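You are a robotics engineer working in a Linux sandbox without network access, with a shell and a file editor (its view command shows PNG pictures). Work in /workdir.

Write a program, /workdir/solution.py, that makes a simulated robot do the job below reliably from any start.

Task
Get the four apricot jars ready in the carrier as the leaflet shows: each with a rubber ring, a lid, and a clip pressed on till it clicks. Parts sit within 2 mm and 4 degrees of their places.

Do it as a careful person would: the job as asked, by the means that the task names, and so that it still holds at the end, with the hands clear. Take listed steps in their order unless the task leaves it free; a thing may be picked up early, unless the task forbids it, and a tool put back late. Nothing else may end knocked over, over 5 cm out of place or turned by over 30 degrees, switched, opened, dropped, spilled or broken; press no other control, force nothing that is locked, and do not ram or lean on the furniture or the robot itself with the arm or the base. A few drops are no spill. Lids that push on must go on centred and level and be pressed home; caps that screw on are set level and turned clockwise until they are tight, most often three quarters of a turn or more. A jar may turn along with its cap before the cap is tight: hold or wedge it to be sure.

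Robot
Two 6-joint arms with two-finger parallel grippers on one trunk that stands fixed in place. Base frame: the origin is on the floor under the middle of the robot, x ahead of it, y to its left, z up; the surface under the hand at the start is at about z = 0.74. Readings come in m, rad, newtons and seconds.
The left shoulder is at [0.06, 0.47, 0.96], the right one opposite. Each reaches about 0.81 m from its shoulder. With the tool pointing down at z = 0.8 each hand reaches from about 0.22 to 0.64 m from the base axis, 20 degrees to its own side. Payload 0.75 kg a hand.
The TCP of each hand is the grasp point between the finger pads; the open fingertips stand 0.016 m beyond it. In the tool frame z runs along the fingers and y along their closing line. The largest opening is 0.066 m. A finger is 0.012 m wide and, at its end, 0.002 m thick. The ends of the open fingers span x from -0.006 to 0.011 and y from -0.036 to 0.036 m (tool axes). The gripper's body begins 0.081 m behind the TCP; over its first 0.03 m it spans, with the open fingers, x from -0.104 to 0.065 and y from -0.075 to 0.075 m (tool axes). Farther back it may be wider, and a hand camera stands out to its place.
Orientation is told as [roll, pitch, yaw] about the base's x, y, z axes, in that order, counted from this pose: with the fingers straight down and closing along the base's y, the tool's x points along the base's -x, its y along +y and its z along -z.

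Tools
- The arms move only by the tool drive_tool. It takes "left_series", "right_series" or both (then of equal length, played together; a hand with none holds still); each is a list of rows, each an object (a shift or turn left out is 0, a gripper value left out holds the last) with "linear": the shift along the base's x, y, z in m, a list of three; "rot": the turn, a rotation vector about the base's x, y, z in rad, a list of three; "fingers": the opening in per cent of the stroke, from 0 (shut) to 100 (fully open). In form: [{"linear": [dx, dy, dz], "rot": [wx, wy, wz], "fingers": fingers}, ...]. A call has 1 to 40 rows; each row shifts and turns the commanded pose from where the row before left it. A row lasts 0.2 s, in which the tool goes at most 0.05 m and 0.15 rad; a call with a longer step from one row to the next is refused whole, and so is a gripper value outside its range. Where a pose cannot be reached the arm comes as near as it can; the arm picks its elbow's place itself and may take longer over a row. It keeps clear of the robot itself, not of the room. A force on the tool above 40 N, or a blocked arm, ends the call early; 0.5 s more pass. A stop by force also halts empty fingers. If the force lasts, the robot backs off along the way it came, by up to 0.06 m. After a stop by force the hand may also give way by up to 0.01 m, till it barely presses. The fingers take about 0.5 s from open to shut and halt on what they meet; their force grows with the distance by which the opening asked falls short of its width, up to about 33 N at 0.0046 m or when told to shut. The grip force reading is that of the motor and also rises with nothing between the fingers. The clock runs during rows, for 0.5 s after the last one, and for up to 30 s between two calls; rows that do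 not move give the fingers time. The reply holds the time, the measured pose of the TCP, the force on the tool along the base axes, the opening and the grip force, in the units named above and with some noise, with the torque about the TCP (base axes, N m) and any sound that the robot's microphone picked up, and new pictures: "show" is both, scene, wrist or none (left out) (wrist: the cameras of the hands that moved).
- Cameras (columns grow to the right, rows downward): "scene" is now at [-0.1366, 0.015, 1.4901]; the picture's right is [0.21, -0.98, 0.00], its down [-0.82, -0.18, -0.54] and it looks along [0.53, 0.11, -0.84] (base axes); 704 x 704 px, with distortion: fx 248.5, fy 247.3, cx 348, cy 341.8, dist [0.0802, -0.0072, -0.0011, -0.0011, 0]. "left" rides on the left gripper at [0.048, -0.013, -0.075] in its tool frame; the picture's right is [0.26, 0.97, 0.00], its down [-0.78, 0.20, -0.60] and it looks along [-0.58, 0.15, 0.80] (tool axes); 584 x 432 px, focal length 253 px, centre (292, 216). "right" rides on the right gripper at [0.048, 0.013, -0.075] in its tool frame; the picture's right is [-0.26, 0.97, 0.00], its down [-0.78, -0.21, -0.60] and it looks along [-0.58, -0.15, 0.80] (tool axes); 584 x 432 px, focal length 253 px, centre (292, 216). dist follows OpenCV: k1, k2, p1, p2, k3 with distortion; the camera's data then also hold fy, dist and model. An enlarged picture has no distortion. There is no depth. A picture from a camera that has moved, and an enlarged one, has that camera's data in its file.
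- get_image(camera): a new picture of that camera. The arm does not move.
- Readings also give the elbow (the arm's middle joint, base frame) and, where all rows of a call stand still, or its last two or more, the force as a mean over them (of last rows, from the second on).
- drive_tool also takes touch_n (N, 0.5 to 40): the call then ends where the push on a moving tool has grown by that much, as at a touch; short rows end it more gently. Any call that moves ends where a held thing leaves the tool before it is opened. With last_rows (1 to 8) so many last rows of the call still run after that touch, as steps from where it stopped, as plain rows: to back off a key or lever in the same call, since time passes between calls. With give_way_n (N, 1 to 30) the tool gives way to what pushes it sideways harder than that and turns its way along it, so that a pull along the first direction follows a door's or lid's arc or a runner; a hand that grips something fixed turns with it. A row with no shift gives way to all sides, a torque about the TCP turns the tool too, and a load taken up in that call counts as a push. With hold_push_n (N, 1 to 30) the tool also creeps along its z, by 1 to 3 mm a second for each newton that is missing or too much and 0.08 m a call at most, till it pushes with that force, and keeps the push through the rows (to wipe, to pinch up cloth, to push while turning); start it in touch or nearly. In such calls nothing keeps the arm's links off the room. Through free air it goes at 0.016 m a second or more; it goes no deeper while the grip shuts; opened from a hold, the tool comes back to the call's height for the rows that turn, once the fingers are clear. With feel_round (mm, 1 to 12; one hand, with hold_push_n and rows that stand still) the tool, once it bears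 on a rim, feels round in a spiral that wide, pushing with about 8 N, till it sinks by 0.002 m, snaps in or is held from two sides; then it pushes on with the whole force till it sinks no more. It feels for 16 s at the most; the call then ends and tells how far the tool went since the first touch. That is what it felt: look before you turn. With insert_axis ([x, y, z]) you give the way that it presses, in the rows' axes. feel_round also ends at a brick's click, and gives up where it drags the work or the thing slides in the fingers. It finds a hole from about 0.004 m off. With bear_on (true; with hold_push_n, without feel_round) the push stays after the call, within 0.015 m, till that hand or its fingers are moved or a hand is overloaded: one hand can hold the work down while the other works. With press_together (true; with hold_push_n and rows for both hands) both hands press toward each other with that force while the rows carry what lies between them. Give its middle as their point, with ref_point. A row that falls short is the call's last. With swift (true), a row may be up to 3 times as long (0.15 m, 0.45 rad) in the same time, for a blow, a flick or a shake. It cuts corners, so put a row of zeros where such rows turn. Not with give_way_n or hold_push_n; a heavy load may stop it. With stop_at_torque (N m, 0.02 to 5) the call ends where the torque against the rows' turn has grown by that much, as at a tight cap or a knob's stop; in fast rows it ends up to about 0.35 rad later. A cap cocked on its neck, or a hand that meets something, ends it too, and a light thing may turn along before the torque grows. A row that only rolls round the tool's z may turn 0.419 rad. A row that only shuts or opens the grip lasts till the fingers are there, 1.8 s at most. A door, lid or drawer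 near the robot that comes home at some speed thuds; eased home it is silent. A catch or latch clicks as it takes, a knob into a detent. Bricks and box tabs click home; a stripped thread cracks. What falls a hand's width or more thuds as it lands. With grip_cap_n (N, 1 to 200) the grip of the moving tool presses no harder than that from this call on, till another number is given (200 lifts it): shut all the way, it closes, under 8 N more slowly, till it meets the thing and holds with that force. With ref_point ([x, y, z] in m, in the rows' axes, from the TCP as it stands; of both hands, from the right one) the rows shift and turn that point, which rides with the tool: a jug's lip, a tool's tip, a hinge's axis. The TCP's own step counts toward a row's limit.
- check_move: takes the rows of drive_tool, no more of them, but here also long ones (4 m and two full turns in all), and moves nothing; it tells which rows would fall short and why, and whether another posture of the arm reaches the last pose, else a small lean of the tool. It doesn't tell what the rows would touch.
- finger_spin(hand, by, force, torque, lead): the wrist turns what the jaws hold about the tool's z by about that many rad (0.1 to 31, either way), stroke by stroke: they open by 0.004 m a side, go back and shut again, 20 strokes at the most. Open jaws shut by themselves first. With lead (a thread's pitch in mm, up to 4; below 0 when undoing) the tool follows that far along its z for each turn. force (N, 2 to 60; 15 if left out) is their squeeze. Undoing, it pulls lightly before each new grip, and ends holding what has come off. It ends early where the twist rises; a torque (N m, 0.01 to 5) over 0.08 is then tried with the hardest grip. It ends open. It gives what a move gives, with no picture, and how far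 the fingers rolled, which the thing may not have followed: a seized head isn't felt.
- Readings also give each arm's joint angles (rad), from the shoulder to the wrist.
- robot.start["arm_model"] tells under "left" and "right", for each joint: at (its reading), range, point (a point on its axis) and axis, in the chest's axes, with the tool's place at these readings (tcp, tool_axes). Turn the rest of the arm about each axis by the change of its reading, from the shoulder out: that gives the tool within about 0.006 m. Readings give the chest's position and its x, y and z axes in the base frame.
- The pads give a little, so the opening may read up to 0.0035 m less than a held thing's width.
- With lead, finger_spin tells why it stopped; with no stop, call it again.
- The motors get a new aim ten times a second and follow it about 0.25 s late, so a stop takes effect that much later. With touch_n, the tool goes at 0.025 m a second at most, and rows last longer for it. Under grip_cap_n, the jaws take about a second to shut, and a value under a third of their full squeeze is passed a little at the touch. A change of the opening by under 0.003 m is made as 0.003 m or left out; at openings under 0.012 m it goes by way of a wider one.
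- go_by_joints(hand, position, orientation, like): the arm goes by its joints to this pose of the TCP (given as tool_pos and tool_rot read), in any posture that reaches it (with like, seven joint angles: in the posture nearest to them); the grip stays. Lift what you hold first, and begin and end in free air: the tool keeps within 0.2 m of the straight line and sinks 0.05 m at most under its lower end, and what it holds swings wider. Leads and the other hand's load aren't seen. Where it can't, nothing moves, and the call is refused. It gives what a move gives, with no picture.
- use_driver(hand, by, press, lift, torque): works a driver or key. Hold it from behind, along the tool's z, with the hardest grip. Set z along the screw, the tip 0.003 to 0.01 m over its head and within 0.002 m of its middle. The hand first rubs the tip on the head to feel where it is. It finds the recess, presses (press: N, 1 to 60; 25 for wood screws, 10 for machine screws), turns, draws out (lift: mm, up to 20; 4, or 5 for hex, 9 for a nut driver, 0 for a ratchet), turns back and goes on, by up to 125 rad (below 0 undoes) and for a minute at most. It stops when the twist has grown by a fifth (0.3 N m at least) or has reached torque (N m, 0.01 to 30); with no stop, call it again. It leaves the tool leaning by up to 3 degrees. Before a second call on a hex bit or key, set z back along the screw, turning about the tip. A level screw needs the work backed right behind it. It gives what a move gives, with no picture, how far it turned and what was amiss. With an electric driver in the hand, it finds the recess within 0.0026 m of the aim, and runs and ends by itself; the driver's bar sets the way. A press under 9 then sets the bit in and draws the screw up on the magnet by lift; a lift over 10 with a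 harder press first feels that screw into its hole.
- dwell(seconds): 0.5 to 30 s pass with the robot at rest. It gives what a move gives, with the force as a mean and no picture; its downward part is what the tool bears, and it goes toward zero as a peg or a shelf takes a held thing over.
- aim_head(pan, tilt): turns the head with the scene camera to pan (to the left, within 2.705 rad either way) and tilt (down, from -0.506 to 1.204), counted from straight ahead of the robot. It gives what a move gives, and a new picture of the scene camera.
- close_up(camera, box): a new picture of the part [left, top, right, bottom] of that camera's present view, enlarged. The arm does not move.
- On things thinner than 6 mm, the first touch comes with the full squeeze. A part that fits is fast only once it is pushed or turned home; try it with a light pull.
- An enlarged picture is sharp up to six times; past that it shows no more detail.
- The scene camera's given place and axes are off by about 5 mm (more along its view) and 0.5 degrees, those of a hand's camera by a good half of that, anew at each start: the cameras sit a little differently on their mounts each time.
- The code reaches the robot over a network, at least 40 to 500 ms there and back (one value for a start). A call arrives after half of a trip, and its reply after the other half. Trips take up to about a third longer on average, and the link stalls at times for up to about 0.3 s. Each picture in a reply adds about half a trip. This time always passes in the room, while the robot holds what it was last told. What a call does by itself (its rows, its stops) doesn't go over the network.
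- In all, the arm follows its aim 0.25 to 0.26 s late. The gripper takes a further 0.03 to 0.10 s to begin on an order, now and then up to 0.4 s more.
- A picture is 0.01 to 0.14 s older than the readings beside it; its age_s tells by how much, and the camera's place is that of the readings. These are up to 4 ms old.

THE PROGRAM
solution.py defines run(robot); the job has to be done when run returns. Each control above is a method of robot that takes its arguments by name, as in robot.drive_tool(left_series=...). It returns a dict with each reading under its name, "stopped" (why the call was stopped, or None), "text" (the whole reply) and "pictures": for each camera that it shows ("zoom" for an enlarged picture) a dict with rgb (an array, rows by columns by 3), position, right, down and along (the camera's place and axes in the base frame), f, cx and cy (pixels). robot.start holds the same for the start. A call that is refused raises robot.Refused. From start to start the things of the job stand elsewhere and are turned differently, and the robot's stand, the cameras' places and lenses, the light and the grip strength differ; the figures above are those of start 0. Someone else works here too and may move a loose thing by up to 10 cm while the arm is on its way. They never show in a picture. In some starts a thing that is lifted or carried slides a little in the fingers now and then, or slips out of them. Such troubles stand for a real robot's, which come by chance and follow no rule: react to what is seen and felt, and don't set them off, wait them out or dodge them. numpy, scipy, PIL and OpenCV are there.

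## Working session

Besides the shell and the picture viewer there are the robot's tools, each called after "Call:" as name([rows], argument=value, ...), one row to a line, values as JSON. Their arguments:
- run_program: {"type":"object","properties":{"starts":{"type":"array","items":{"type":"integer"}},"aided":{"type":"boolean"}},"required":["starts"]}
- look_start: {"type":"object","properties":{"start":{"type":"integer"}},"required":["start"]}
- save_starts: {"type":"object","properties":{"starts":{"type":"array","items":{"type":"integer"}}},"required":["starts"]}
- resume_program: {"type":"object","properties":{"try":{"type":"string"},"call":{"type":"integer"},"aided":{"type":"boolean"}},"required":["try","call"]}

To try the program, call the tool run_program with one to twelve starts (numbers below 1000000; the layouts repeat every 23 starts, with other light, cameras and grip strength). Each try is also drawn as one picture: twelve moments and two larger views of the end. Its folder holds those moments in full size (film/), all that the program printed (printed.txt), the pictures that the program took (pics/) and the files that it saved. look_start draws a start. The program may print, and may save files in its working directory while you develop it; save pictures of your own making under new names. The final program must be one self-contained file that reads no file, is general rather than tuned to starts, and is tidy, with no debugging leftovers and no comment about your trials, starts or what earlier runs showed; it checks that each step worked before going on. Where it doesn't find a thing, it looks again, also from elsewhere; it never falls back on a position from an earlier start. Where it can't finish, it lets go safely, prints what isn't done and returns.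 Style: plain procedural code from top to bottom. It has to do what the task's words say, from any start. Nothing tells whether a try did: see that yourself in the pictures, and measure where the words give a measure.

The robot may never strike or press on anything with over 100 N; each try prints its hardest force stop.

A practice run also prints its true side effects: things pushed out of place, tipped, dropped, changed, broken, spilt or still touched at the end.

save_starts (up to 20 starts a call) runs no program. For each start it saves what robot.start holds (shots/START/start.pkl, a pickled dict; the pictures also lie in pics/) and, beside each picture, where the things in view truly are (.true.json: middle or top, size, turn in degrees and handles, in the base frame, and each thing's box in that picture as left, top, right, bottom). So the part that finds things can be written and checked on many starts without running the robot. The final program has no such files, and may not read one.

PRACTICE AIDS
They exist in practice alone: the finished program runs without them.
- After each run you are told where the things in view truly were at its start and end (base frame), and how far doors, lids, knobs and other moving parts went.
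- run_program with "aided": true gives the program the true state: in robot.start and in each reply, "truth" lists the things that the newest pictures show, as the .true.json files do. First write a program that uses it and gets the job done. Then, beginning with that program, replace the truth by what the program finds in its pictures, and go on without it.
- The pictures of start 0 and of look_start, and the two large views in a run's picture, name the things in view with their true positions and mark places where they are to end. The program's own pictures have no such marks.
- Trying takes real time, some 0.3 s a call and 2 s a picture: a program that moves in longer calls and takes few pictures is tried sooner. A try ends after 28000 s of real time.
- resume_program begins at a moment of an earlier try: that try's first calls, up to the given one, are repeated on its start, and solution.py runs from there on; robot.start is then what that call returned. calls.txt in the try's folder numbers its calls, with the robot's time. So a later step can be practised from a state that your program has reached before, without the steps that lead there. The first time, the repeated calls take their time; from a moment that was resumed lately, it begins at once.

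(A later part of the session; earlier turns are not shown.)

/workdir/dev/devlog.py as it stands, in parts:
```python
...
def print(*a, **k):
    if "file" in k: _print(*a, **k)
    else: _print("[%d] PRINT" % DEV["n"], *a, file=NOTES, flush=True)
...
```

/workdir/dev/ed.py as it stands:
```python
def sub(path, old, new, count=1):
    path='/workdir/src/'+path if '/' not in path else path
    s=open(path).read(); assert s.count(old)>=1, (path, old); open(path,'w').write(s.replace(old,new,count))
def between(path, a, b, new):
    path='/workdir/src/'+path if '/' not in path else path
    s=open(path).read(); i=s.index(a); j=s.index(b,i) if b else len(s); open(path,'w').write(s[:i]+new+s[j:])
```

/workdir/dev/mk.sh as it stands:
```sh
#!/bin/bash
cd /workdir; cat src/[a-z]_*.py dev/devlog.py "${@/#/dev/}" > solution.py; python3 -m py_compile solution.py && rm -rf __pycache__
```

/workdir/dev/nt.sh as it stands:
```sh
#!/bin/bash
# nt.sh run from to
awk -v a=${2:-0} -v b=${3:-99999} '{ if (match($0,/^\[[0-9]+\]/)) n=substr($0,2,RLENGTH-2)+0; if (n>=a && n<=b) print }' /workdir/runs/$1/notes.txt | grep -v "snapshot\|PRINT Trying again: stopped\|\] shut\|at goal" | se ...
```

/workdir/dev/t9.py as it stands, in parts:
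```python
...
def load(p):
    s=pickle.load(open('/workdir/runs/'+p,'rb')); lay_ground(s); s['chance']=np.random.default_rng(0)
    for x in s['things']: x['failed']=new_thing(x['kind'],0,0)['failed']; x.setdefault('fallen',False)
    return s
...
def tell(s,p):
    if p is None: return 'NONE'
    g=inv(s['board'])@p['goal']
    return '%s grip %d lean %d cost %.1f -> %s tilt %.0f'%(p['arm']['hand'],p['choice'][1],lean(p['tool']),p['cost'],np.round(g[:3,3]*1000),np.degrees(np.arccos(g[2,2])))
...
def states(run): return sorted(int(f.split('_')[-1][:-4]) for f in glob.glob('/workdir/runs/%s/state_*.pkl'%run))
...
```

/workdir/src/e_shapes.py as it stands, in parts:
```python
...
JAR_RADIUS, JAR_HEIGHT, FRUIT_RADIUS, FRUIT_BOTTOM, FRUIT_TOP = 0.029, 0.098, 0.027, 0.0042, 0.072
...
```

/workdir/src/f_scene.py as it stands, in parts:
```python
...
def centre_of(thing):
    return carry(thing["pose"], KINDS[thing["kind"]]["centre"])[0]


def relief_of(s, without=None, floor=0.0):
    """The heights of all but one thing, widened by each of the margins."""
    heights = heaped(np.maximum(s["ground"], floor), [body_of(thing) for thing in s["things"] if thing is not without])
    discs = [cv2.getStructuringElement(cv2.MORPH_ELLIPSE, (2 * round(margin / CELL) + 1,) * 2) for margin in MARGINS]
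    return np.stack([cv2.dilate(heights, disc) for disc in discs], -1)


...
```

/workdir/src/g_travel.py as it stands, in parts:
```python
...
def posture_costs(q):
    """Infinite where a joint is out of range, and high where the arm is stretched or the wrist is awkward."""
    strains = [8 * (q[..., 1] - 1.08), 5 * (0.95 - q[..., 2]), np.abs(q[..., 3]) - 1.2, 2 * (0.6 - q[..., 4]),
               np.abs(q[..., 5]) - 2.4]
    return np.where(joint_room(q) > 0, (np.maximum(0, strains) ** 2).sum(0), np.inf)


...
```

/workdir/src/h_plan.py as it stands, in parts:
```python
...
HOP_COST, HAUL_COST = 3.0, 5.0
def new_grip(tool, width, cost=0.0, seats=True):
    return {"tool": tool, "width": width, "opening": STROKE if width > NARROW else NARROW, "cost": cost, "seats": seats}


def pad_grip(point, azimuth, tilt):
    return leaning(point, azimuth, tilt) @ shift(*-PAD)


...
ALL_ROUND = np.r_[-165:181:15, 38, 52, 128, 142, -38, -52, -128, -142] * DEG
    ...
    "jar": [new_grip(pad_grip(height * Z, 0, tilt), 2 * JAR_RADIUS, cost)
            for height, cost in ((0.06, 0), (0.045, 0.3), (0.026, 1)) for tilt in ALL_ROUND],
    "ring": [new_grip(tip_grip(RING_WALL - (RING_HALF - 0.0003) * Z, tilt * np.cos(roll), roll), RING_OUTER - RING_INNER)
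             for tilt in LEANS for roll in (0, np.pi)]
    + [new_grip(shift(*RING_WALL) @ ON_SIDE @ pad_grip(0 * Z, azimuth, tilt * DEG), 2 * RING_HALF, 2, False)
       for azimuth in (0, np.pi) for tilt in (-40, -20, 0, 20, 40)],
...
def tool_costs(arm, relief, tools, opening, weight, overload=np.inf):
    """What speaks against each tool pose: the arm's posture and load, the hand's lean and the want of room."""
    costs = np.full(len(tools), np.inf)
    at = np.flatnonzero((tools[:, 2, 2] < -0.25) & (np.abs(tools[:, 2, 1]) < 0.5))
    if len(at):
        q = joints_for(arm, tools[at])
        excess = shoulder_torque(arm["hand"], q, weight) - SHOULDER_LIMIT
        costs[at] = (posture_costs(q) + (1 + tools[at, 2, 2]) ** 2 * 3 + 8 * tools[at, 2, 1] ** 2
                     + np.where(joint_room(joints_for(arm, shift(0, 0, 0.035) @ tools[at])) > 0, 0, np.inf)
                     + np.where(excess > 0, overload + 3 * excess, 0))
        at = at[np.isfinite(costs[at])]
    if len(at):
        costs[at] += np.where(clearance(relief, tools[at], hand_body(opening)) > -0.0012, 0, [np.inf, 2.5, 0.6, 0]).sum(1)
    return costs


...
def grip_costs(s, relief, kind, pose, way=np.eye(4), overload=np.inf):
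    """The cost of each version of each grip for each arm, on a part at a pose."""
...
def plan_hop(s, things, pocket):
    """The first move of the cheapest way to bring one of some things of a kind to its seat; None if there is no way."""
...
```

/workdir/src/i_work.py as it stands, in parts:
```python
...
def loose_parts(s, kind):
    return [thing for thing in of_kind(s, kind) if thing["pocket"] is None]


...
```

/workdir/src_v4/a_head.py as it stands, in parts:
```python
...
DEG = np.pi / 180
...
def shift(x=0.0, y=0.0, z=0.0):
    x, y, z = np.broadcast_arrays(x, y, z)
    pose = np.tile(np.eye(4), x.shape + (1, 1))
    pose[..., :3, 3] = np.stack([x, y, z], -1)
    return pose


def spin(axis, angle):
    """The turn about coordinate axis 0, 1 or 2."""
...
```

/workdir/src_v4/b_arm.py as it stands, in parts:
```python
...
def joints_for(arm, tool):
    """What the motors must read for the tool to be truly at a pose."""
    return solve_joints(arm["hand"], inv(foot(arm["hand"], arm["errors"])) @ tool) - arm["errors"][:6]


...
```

```bash
cd /workdir && cat /tmp/t.py; echo ------; cat dev/t9.py; echo ------; cat dev/devlog.py; echo -----; cat dev/full.py dev/y1.py dev/r1.py dev/cases.py
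```

```text
exec(open('/workdir/dev/t9.py').read().replace("exec(open('/workdir/dev/lib.py').read())","exec(open('/workdir/dev/lib.py').read().replace('.read() for','.read().replace(\"[:, 2, 1]) < 0.5\",\"[:, 2, 1]) < 0.8\") for'))"))
s=load('040_start69/state_244.pkl' if os.path.exists('/workdir/runs/040_start69/state_244.pkl') else '040_start69/state_%d.pkl'%[n for n in states('040_start69') if n>238][0])
x=loose_parts(s,'jar')[0]; print(centre_of(x), x['pose'][:3,2], s['board'][:3,3])
p=plan_hop(s,[x],3); print(tell(s,p))
if p: print(p['tool'], joints_for(p['arm'],p['tool']))
relief=relief_of(s,x); arm=s['left']
for ang in (35,40,45,50):
  for t in (0,):
    tool=leaning(centre_of(x),0,ang*DEG,np.pi/2)@shift(*-PAD)
    for r in (tool,tool@shift(*PAD)@spin(2,np.pi)@shift(*-PAD)):
        q=joints_for(arm,r); print(ang,np.round(q,2),'room %.2f'%joint_room(q),'up %.2f'%joint_room(joints_for(arm,shift(0,0,0.035)@r)),'clear',np.round(clearance(relief,r[None],hand_body(STROKE))[0]*1000,1),'torque %.1f'%shoulder_torque('left',q,2.8))
------
exec(open('/workdir/dev/lib.py').read())
import time
def load(p):
    s=pickle.load(open('/workdir/runs/'+p,'rb')); lay_ground(s); s['chance']=np.random.default_rng(0)
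    for x in s['things']: x['failed']=new_thing(x['kind'],0,0)['failed']; x.setdefault('fallen',False)
    return s
def lean(T): return int(np.degrees(np.arccos(-T[2,2])))
def tell(s,p):
    if p is None: return 'NONE'
    g=inv(s['board'])@p['goal']
    return '%s grip %d lean %d cost %.1f -> %s tilt %.0f'%(p['arm']['hand'],p['choice'][1],lean(p['tool']),p['cost'],np.round(g[:3,3]*1000),np.degrees(np.arccos(g[2,2])))
class Replay:
    class Refused(Exception): pass
    def __init__(self,run,n):
        P=runpics('/workdir/runs/'+run); self.files=[P[k] for k in sorted(P) if k>n]
    def close_up(self,**kw): return {'pictures':{'zoom':loadpic(self.files.pop(0))}}
def states(run): return sorted(int(f.split('_')[-1][:-4]) for f in glob.glob('/workdir/runs/%s/state_*.pkl'%run))
def replay(run,n):
    s=load('%s/state_%d.pkl'%(run,n)); s['robot']=Replay(run,n); return s
------

# ================================================================ development only
import pickle, time, os, sys, traceback, resource
np.set_printoptions(precision=4, suppress=True, linewidth=170)
LOG = []; VIEWS = []; DEV = {"n": 0, "t0": time.time()}
def note(*a, quiet=False):
    if not quiet: print("[%d]" % DEV["n"], *a, file=NOTES, flush=True)
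NOTES = open("notes.txt", "w")
_print = print
def print(*a, **k):
    if "file" in k: _print(*a, **k)
    else: _print("[%d] PRINT" % DEV["n"], *a, file=NOTES, flush=True)
_command = command
def command(s, name, **kw):
    r = _command(s, name, **kw); DEV["n"] += 1
    d = {k: v for k, v in r.items() if k != "pictures"}
    d.update(call=name, kw=kw, n=DEV["n"], aim={h: np.array(s[h].get("aim", np.zeros(6))) for h in HANDS}, q={h: s[h]["q"].copy() for h in HANDS},
             load={h: s[h]["load"] and s[h]["load"].get("kind") for h in HANDS}, npics=len(r.get("pictures") or {}), lost={h: s[h].get("lost") for h in HANDS})
    LOG.append(d)
    if r.get("truth"): s["truth"] = r["truth"]; d.pop("truth")
    d.pop("text"); DEV["s"] = s
    if r.get("stopped"): note("STOPPED", r["stopped"])
    for line in r["text"].split("\n"):
        if "reach" in line or "heard" in line: note("TEXT", line)
    return r
_new_view = new_view
def new_view(picture, pose):
    v = _new_view(picture, pose); v["call"] = DEV["n"]; VIEWS.append({k: v[k] for k in ("pose", "f", "centre", "call")}); return v
def strip(x):
    if isinstance(x, dict): return {k: strip(v) for k, v in x.items() if k not in ("robot", "image", "maps")}
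    if isinstance(x, list): return [strip(v) for v in x]
    return x
def snapshot(s, name=None):
    light = lambda v: {k: x for k, x in v.items() if k not in ("image", "maps", "hidden")}
    c = {k: v for k, v in s.items() if k not in ("robot", "ground")}; c["scene"] = light(s["scene"])
    for h in HANDS: c[h] = dict(s[h], lens=light(s[h]["lens"]))
    pickle.dump(c, open(name or "state_%d.pkl" % DEV["n"], "wb"))
def finish():
    pickle.dump(LOG, open("log.pkl", "wb"))
    pickle.dump(VIEWS, open("views.pkl", "wb")); pickle.dump(SHOTS, open("shots.pkl", "wb"))
    _print("calls", DEV["n"], "pictures", sum(d["npics"] for d in LOG), "real %.0f s" % (time.time() - DEV["t0"]), "cpu %.0f s" % time.process_time(), "rss %.0f MB" % (resource.getrusage(resource.RUSAGE_SELF).ru_maxrss / 1024))
def restore(robot, path):
    s = pickle.load(open(path, "rb")); s["robot"] = robot; return s
real_run = run
def run(robot):
    try: experiment(robot)
    except Exception: _print(traceback.format_exc()[-900:])
    finally: finish()
def resume(robot, path):
    s = restore(robot, path); take_readings(s, robot.start); s["truth"] = robot.start.get("truth"); lay_ground(s); s.setdefault("chance", np.random.default_rng(0))
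    for x in s["things"]:
        x.setdefault("fallen", False); f = new_thing(x["kind"], 0, 0)["failed"]
        if f.shape != x["failed"].shape: x["failed"] = f
    DEV["n"] = int(path.split("_")[-1][:-4])
    return s
NAMES = {"jar": "apricot", "ring": "ring", "lid": "lid", "clip": "clip"}
def mm(v): return "(" + " ".join("%.1f" % (1000 * x) for x in v) + ")"
def where(s, thing):
    p = inv(s["board"]) @ thing["pose"]; c = carry(p, KINDS[thing["kind"]]["centre"])[0] * 1000
    return "@%.0f,%.0f,%.0f t%.0f" % (*c, np.arccos(np.clip(p[2, 2], -1, 1)) / DEG)
def truths(s):
    T = s.get("truth") or []
    T = T["things"] if isinstance(T, dict) else T
    for t in T:
        if "carrier" in t["name"]: DEV["origin"] = np.array(t["centre"]) - [0, 0, 0.015]
    return T
def nearest_true(s, kind, place):
    T = [t for t in truths(s) if NAMES[kind] in t["name"]]
    if not T or "origin" not in DEV: return None, None
    t = min(T, key=lambda t: np.linalg.norm(np.array(t["centre"]) - DEV["origin"] - place))
    return t, np.array(t["centre"]) - DEV["origin"] - place
TRUE_CENTRE = {"jar": 0.049, "ring": 0, "lid": 0.0052, "clip": -0.0066}
def vs(s, thing):
    p = inv(s["board"]) @ thing["pose"]
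    t, e = nearest_true(s, thing["kind"], carry(p, TRUE_CENTRE[thing["kind"]] * Z)[0])
    if t is None or np.linalg.norm(e) > 0.04: return "err ?"
    return "err " + mm(-e) + " tilt %.0f/%.0f" % (np.arccos(np.clip(p[2, 2], -1, 1)) / DEG, t["tilt"])
def true_seat(s, kind, pocket):
    t, e = nearest_true(s, kind, POCKETS[pocket] + (KINDS[kind]["seat"] + TRUE_CENTRE[kind]) * Z)
    return "?" if t is None or np.linalg.norm(e) > 0.05 else mm(e) + " tilt %.0f yaw %.0f" % (t["tilt"], t["yaw"])
SHOTS = []
def shot(view, kind, pose):
    SHOTS.append(dict(n=view["call"], kind=kind, pose=pose.copy(), cam=view["pose"], tool=view.get("tool"), hidden=np.packbits(view["hidden"]), size=view["size"],
                      board=DEV["s"]["board"], truth=truths(DEV["s"]), origin=DEV.get("origin"), q=view.get("q")))
    return ""
def last(arm):
    d = [d for d in LOG if "time_s" in d][-1]; h = arm["hand"]
    return "F %s open %.1f" % (np.round(d[h + "_wrist_force"]), d[h + "_opening"] * 1000)
def err(arm, T): return np.round(gap(T, tool_now(arm)) * 1000, 1)
def fresh(top):
    old = DEV.get(("seen", id(top))); new = old is None or old[0] != top["pocket"] or apart(old[1], top["pose"]) > 0.0006
    if new: DEV["seen", id(top)] = top["pocket"], top["pose"]
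    return new
def seat_note(s, top, pocket):
    mid = seat_pose(s, "jar", pocket)
    return " ".join(p["kind"][0] + mm((p["pose"] - mid)[:2, 3]) for p in stack_on(s, pocket)) + " tw %.1f TRUE " % (off_seat(s, top, pocket)[3] / DEG) + " ".join(true_seat(s, p["kind"], pocket).split(" tilt")[0].replace(".0 ", " ") for p in stack_on(s, pocket)) + true_seat(s, top["kind"], pocket).split(")")[-1]
-----
def whole(s):
    work(s)
    _print("LEFT:", shortcomings(s), "mends", sum(s["mends"].values()), "tries", sum(s["tries"].values()))
def experiment(robot):
    try: real_run(robot)
    finally: s = DEV["s"]; _print("LEFT:", shortcomings(s), "mends", sum(s["mends"].values()), "tries", sum(s["tries"].values()))
def experiment(robot):
    global MOST_STEPS
    best = []
    for run, n, steps in CASES:
        L = pickle.load(open("/workdir/runs/%s/log.pkl" % run, "rb"))
        d = [d for d in L if d["n"] <= n and "time_s" in d][-1]
        best.append((abs(d["time_s"] - robot.start.get("time_s", -99)), run, n, steps))
    _, run, n, MOST_STEPS = min(best); _print(min(best))
    whole(resume(robot, "/workdir/runs/%s/state_%d.pkl" % (run, n)))
CASES = [("036_start35", 361, 6), ("036_start42", 604, 5)]
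```

```bash
cd /workdir && rm -rf src_v5 && cp -r src src_v5 && python3 - <<'E'
exec(open('/workdir/dev/ed.py').read())
sub('h_plan.py','''            for height, cost in ((0.06, 0), (0.045, 0.3), (0.026, 1)) for tilt in ALL_ROUND],
''','''            for height, cost in ((0.06, 0), (0.045, 0.3), (0.026, 1)) for tilt in ALL_ROUND]
    + [new_grip(pad_grip(0.045 * Z, 0, side * tilt * DEG) @ shift(0, 0, -0.003), 2 * JAR_RADIUS, 4, False)
       for side in (-1, 1) for tilt in (60, 75, 90, 105, 120)],
''')
sub('h_plan.py','''    at = np.flatnonzero((tools[:, 2, 2] < -0.25) & (np.abs(tools[:, 2, 1]) < 0.5))
''','''    at = np.flatnonzero((tools[:, 2, 2] < -0.25) & (np.abs(tools[:, 2, 1]) < 0.75))
''')
sub('h_plan.py','''        costs[at] = (posture_costs(q) + (1 + tools[at, 2, 2]) ** 2 * 3 + 8 * tools[at, 2, 1] ** 2
''','''        costs[at] = (posture_costs(q) + 3 * (1 + tools[at, 2, 2]) ** 2
                     + np.interp(np.abs(tools[at, 2, 1]), (0, 0.25, 0.45, 0.5, 0.75), (0, 0.5, 1.6, 15, 20))
''')
E
cat > /tmp/t.py <<'E'
exec(open('/workdir/dev/t9.py').read())
print([n for n in states('040_start69') if n>200])
s=load('040_start69/state_%d.pkl'%[n for n in states('040_start69') if n>238][0])
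x=loose_parts(s,'jar')[0]; print(centre_of(x), x['pose'][:3,2], s['board'][:3,3])
t=time.time(); p=plan_hop(s,[x],3); print(tell(s,p), time.time()-t)
if p: print(p['tool'], joints_for(p['arm'],p['tool']))
P0=x['pose'].copy()
for yaw in (0,20,45,70,90):
  row=[]
  for dx in (-0.08,-0.05,-0.025,0,0.015,0.03,0.05):
    c=centre_of(dict(x,pose=P0))
    x['pose']=shift(dx,0,0)@shift(*c)@spin(2,yaw*DEG)@shift(*-c)@P0
    cs=grip_costs(s,relief_of(s,x),'jar',x['pose'],overload=HAUL_COST)
    row.append('%.0f'%cs.min())
  print(yaw,row)
E
python3 /tmp/t.py
```

```text
[206, 230, 237, 244, 251, 258, 265, 272, 279, 286, 293, 300, 307, 314, 321, 328, 335, 370, 396, 431, 463, 500, 522, 555, 571, 602, 640, 663, 685, 710, 717, 746, 785, 808, 828, 872, 896]
[0.7933 0.4602 0.7587] [ 0.0147  0.9999 -0.    ] [0.5476 0.0219 0.7402]
left grip 103 lean 45 cost 35.7 -> [-192.  300.   20.] tilt 90 2.8029561042785645
[[-0.0147 -0.707   0.707   0.7848]
 [-0.9999  0.0104 -0.0104  0.4598]
 [ 0.     -0.7071 -0.7071  0.7672]
 [ 0.      0.      0.      1.    ]] [ 0.005   1.1287  0.8421 -0.0468  0.3797 -1.5997]
0 ['9', '21', '26', '29', 'inf', 'inf', 'inf']
20 ['2', '21', '23', '29', 'inf', 'inf', 'inf']
45 ['1', '2', '8', '23', '25', 'inf', 'inf']
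70 ['1', '1', '2', '8', '9', 'inf', 'inf']
90 ['1', '1', '2', '8', '10', 'inf', 'inf']
```

```bash
cd /workdir && W=170 bash dev/nt.sh 040_start69 200 252 | head -30; echo 'CASES = [("040_start69", 237, 5)]' > dev/cases.py && bash dev/mk.sh full.py cases.py r1.py && grep -n "" runs/040_start69/calls.txt | sed -n 235,240p | cut -c1-150
```

```text
[201] landed 2.0 (0.4 -0.5 1.0)
[206] see jar 0.77 moved (0.8 -0.3 -0.6) err (-0.2 -0.4 -0.6) tilt 0/0 
[206] inspect jar (0.8 0.6) 0.0 TRUE (1.0 0.0 0.0) tilt 0 yaw -153
[210] SEAT 2 0.68 j(0.5 -0.1) tw 0.0 TRUE (1 0 0.0) tilt 0 yaw -153
[213] see jar 0.63 moved (0.0 -0.4 -0.7) err (-0.0 0.1 -0.6) tilt 90/90 
[213] PLAN jar 3 @82,459,18 t90 left 40 5 tilt 47 cost 1.7 seat
[216] hover jar 0.50/0.50 moved (0.2 0.4 0.5) err (0.1 0.5 -0.0) tilt 90/90 
[227] STOPPED stopped in row 8 (left hand): the held thing left the tool
[228] PRINT Setback: stopped in row 8 (left hand): the held thing left the tool
[233] found jar @243,439,19 t90 0.8
[236] see jar 0.83 moved (0.5 0.2 -0.5) err (0.7 0.2 -1.5) tilt 90/90 
[236] PRINT Setback: no grip reaches the jar
[243] see jar 0.83 moved (0.2 0.1 0.1) err (1.0 0.3 -1.4) tilt 90/90 
[243] PRINT Setback: no grip reaches the jar
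[250] see jar 0.83 moved (-0.2 -0.2 -0.2) err (0.8 0.2 -1.6) tilt 90/90 
[250] PRINT Setback: no grip reaches the jar
235:235 491.9 s drive_tool
236:236 492.1 s close_up
237:237 498.9 s drive_tool
238:238 499.0 s close_up
239:239 499.2 s close_up
240:240 499.4 s close_up
```

Call:
resume_program(try="040_start69", call=237, aided=true)

```text
start 69: the program ran to its end; ended at 796 s after 150 calls; force stops 0; side effects: none; picture: runs/041_start69/film.png
truly, at the start (base frame, m): jar carrier middle [0.54, 0.025, 0.764], turned -90.0 degrees; apricot jar middle [0.615, 0.225, 0.798], turned -90.0 degrees; rubber ring middle [0.645, -0.14, 0.761], turned -90.0 degrees; tin lid middle [0.694, -0.31, 0.752], turned 29.0 degrees; apricot jar middle [0.622, 0.484, 0.768], turned -4.0 degrees; rubber ring middle [0.645, -0.215, 0.761], turned -90.0 degrees; tin lid middle [0.573, -0.305, 0.754], turned -90.0 degrees; apricot jar middle [0.525, 0.225, 0.798], turned -90.0 degrees; rubber ring middle [0.573, -0.14, 0.761], turned -90.0 degrees; tin lid middle [0.497, -0.305, 0.754], turned -90.0 degrees; apricot jar middle [0.521, 0.347, 0.798], turned -167.0 degrees; rubber ring middle [0.573, -0.215, 0.761], turned -90.0 degrees; tin lid middle [0.497, -0.225, 0.754], turned -90.0 degrees; spring clip middle [0.42, 0.176, 0.753], turned -91.0 degrees; spring clip middle [0.455, 0.26, 0.767], turned -90.0 degrees; spring clip middle [0.439, 0.385, 0.755], turned -113.0 degrees
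truly, at the end (base frame, m): jar carrier middle [0.54, 0.025, 0.764], turned -90.0 degrees; apricot jar middle [0.496, -0.021, 0.806], turned -152.0 degrees; rubber ring middle [0.585, 0.069, 0.847], turned -29.0 degrees; tin lid middle [0.694, -0.31, 0.752], turned 29.0 degrees; apricot jar middle [0.496, 0.069, 0.806], turned -33.0 degrees; rubber ring middle [0.645, -0.215, 0.761], turned -90.0 degrees; tin lid middle [0.573, -0.305, 0.754], turned -90.0 degrees; apricot jar middle [0.586, -0.022, 0.806], turned 115.0 degrees; rubber ring middle [0.496, -0.021, 0.847], turned -15.0 degrees; tin lid middle [0.497, -0.305, 0.754], turned -90.0 degrees; apricot jar middle [0.586, 0.069, 0.806], turned -92.0 degrees; rubber ring middle [0.586, -0.022, 0.847], turned -30.0 degrees; tin lid middle [0.497, -0.225, 0.754], turned -90.0 degrees; spring clip middle [0.42, 0.176, 0.753], turned -91.0 degrees; spring clip middle [0.455, 0.26, 0.767], turned -90.0 degrees; spring clip middle [0.439, 0.385, 0.755], turned -113.0 degrees
(0.0, '040_start69', 237, 5)
LEFT: ['the far right pocket has no lid', 'the far right pocket has no clip', 'the far left pocket has no lid', 'the far left pocket has no clip', 'the near right pocket has no lid', 'the near right pocket has no clip', 'the near left pocket has no ring', 'the near left pocket has no lid', 'the near left pocket has no clip'] mends 0 tries 13
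calls 387 pictures 34 real 741 s cpu 18 s rss 204 MB
```

```bash
cd /workdir && W=170 bash dev/nt.sh 041_start69 237 330
```

```text
[240] SEAT 0 0.73 j(-0.1 -1.2) tw 0.0 TRUE (1 -1 0.0) tilt 0 yaw 115
[240] SEAT 1 0.74 j(-0.5 0.2) tw 0.0 TRUE (-0 0 0.0) tilt 0 yaw -92
[240] SEAT 2 0.68 j(0.5 -0.1) tw 0.0 TRUE (1 0 0.0) tilt 0 yaw -153
[243] see jar 0.82 moved (-0.0 0.0 0.1) err (0.7 0.3 -1.5) tilt 90/90 
[243] PLAN jar 3 @244,439,19 t90 left 103 15 tilt 45 cost 35.7 @-215,-23,20 t90
[246] hover jar 0.74/0.75 moved (-0.4 -0.1 0.3) err (0.3 0.2 -1.1) tilt 90/90 
[251] hauled 7 (3.3 3.8 4.2 4.2 4.2 4.2 4.2) (1.1 1.0 -1.1 3.3 -4.0 4.8) F [ 6.  1. -5.] open 56.5
[255] hold jar 0.68/0.68 (-0.5 -0.8 0.1 0.3 4.9 1.4) err (0.6 0.9 -2.0) tilt 90/90 
[270] see jar 0.62 moved (-1.4 -2.5 -1.0) err (-0.3 -0.2 -1.2) tilt 90/90 
[270] PLAN jar 3 @-216,-25,19 t90 left 40 6 tilt 45 cost 1.2 seat
[273] hover jar 0.50/0.50 moved (0.0 0.5 0.2) err (-0.3 0.3 -1.0) tilt 90/90 
[282] hold jar 0.51/0.53 (0.6 -1.0 -0.4 0.3 -13.4 0.3) err (-0.6 0.2 -0.8) tilt 1/0 
[295] see jar 0.75 moved (0.5 -1.4 -0.5) err (-0.5 -0.5 -0.5) tilt 0/0 
[295] inspect jar (1.4 0.5) 0.0 TRUE (1.0 -1.0 0.0) tilt 0 yaw -33
[299] SEAT 3 0.66 j(0.1 -1.1) tw 0.0 TRUE (1 -1 0.0) tilt 0 yaw -33
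[302] see ring 0.90 moved (-1.1 0.7 1.1) err (0.2 0.4 -0.5) tilt 0/0 
[302] PLAN ring 0 @33,-240,12 t0 right 16 16 tilt 43 cost 0.7 seat
[305] hover ring 0.70/0.72 moved (0.1 -0.3 -0.2) err (0.2 0.0 -0.7) tilt 0/0 
[312] hold ring 0.63/0.65 (0.4 -0.5 -1.9 -75.6 4.1 -7.6) err (0.1 0.0 -0.3) tilt 5/5 
[312] base jar 0.68 105 (-0.0 -0.5 -0.2) err (-0.7 0.0 -0.2) tilt 0/0 
[321] see ring 0.71 moved (0.9 -0.1 -0.2) err (0.1 0.5 -0.6) tilt 0/0 
[321] inspect ring (0.9 0.2) 0.0 TRUE (1.0 -2.0 0.4) tilt 0 yaw -30
[325] SEAT 0 0.82 j(-0.1 -1.2) r(0.9 -1.1) tw 0.0 TRUE (1 -2 0.0) (1 -2 0.4) tilt 0 yaw -30
[328] see ring 0.92 moved (-0.8 0.3 1.3) err (0.6 0.0 -0.5) tilt 0/0 
[328] PLAN ring 1 @106,-165,12 t0 right 20 3 tilt 53 cost 3.3 seat
```

```bash
cd /workdir && bash dev/mk.sh full.py y1.py
```

```text
(no output)
```

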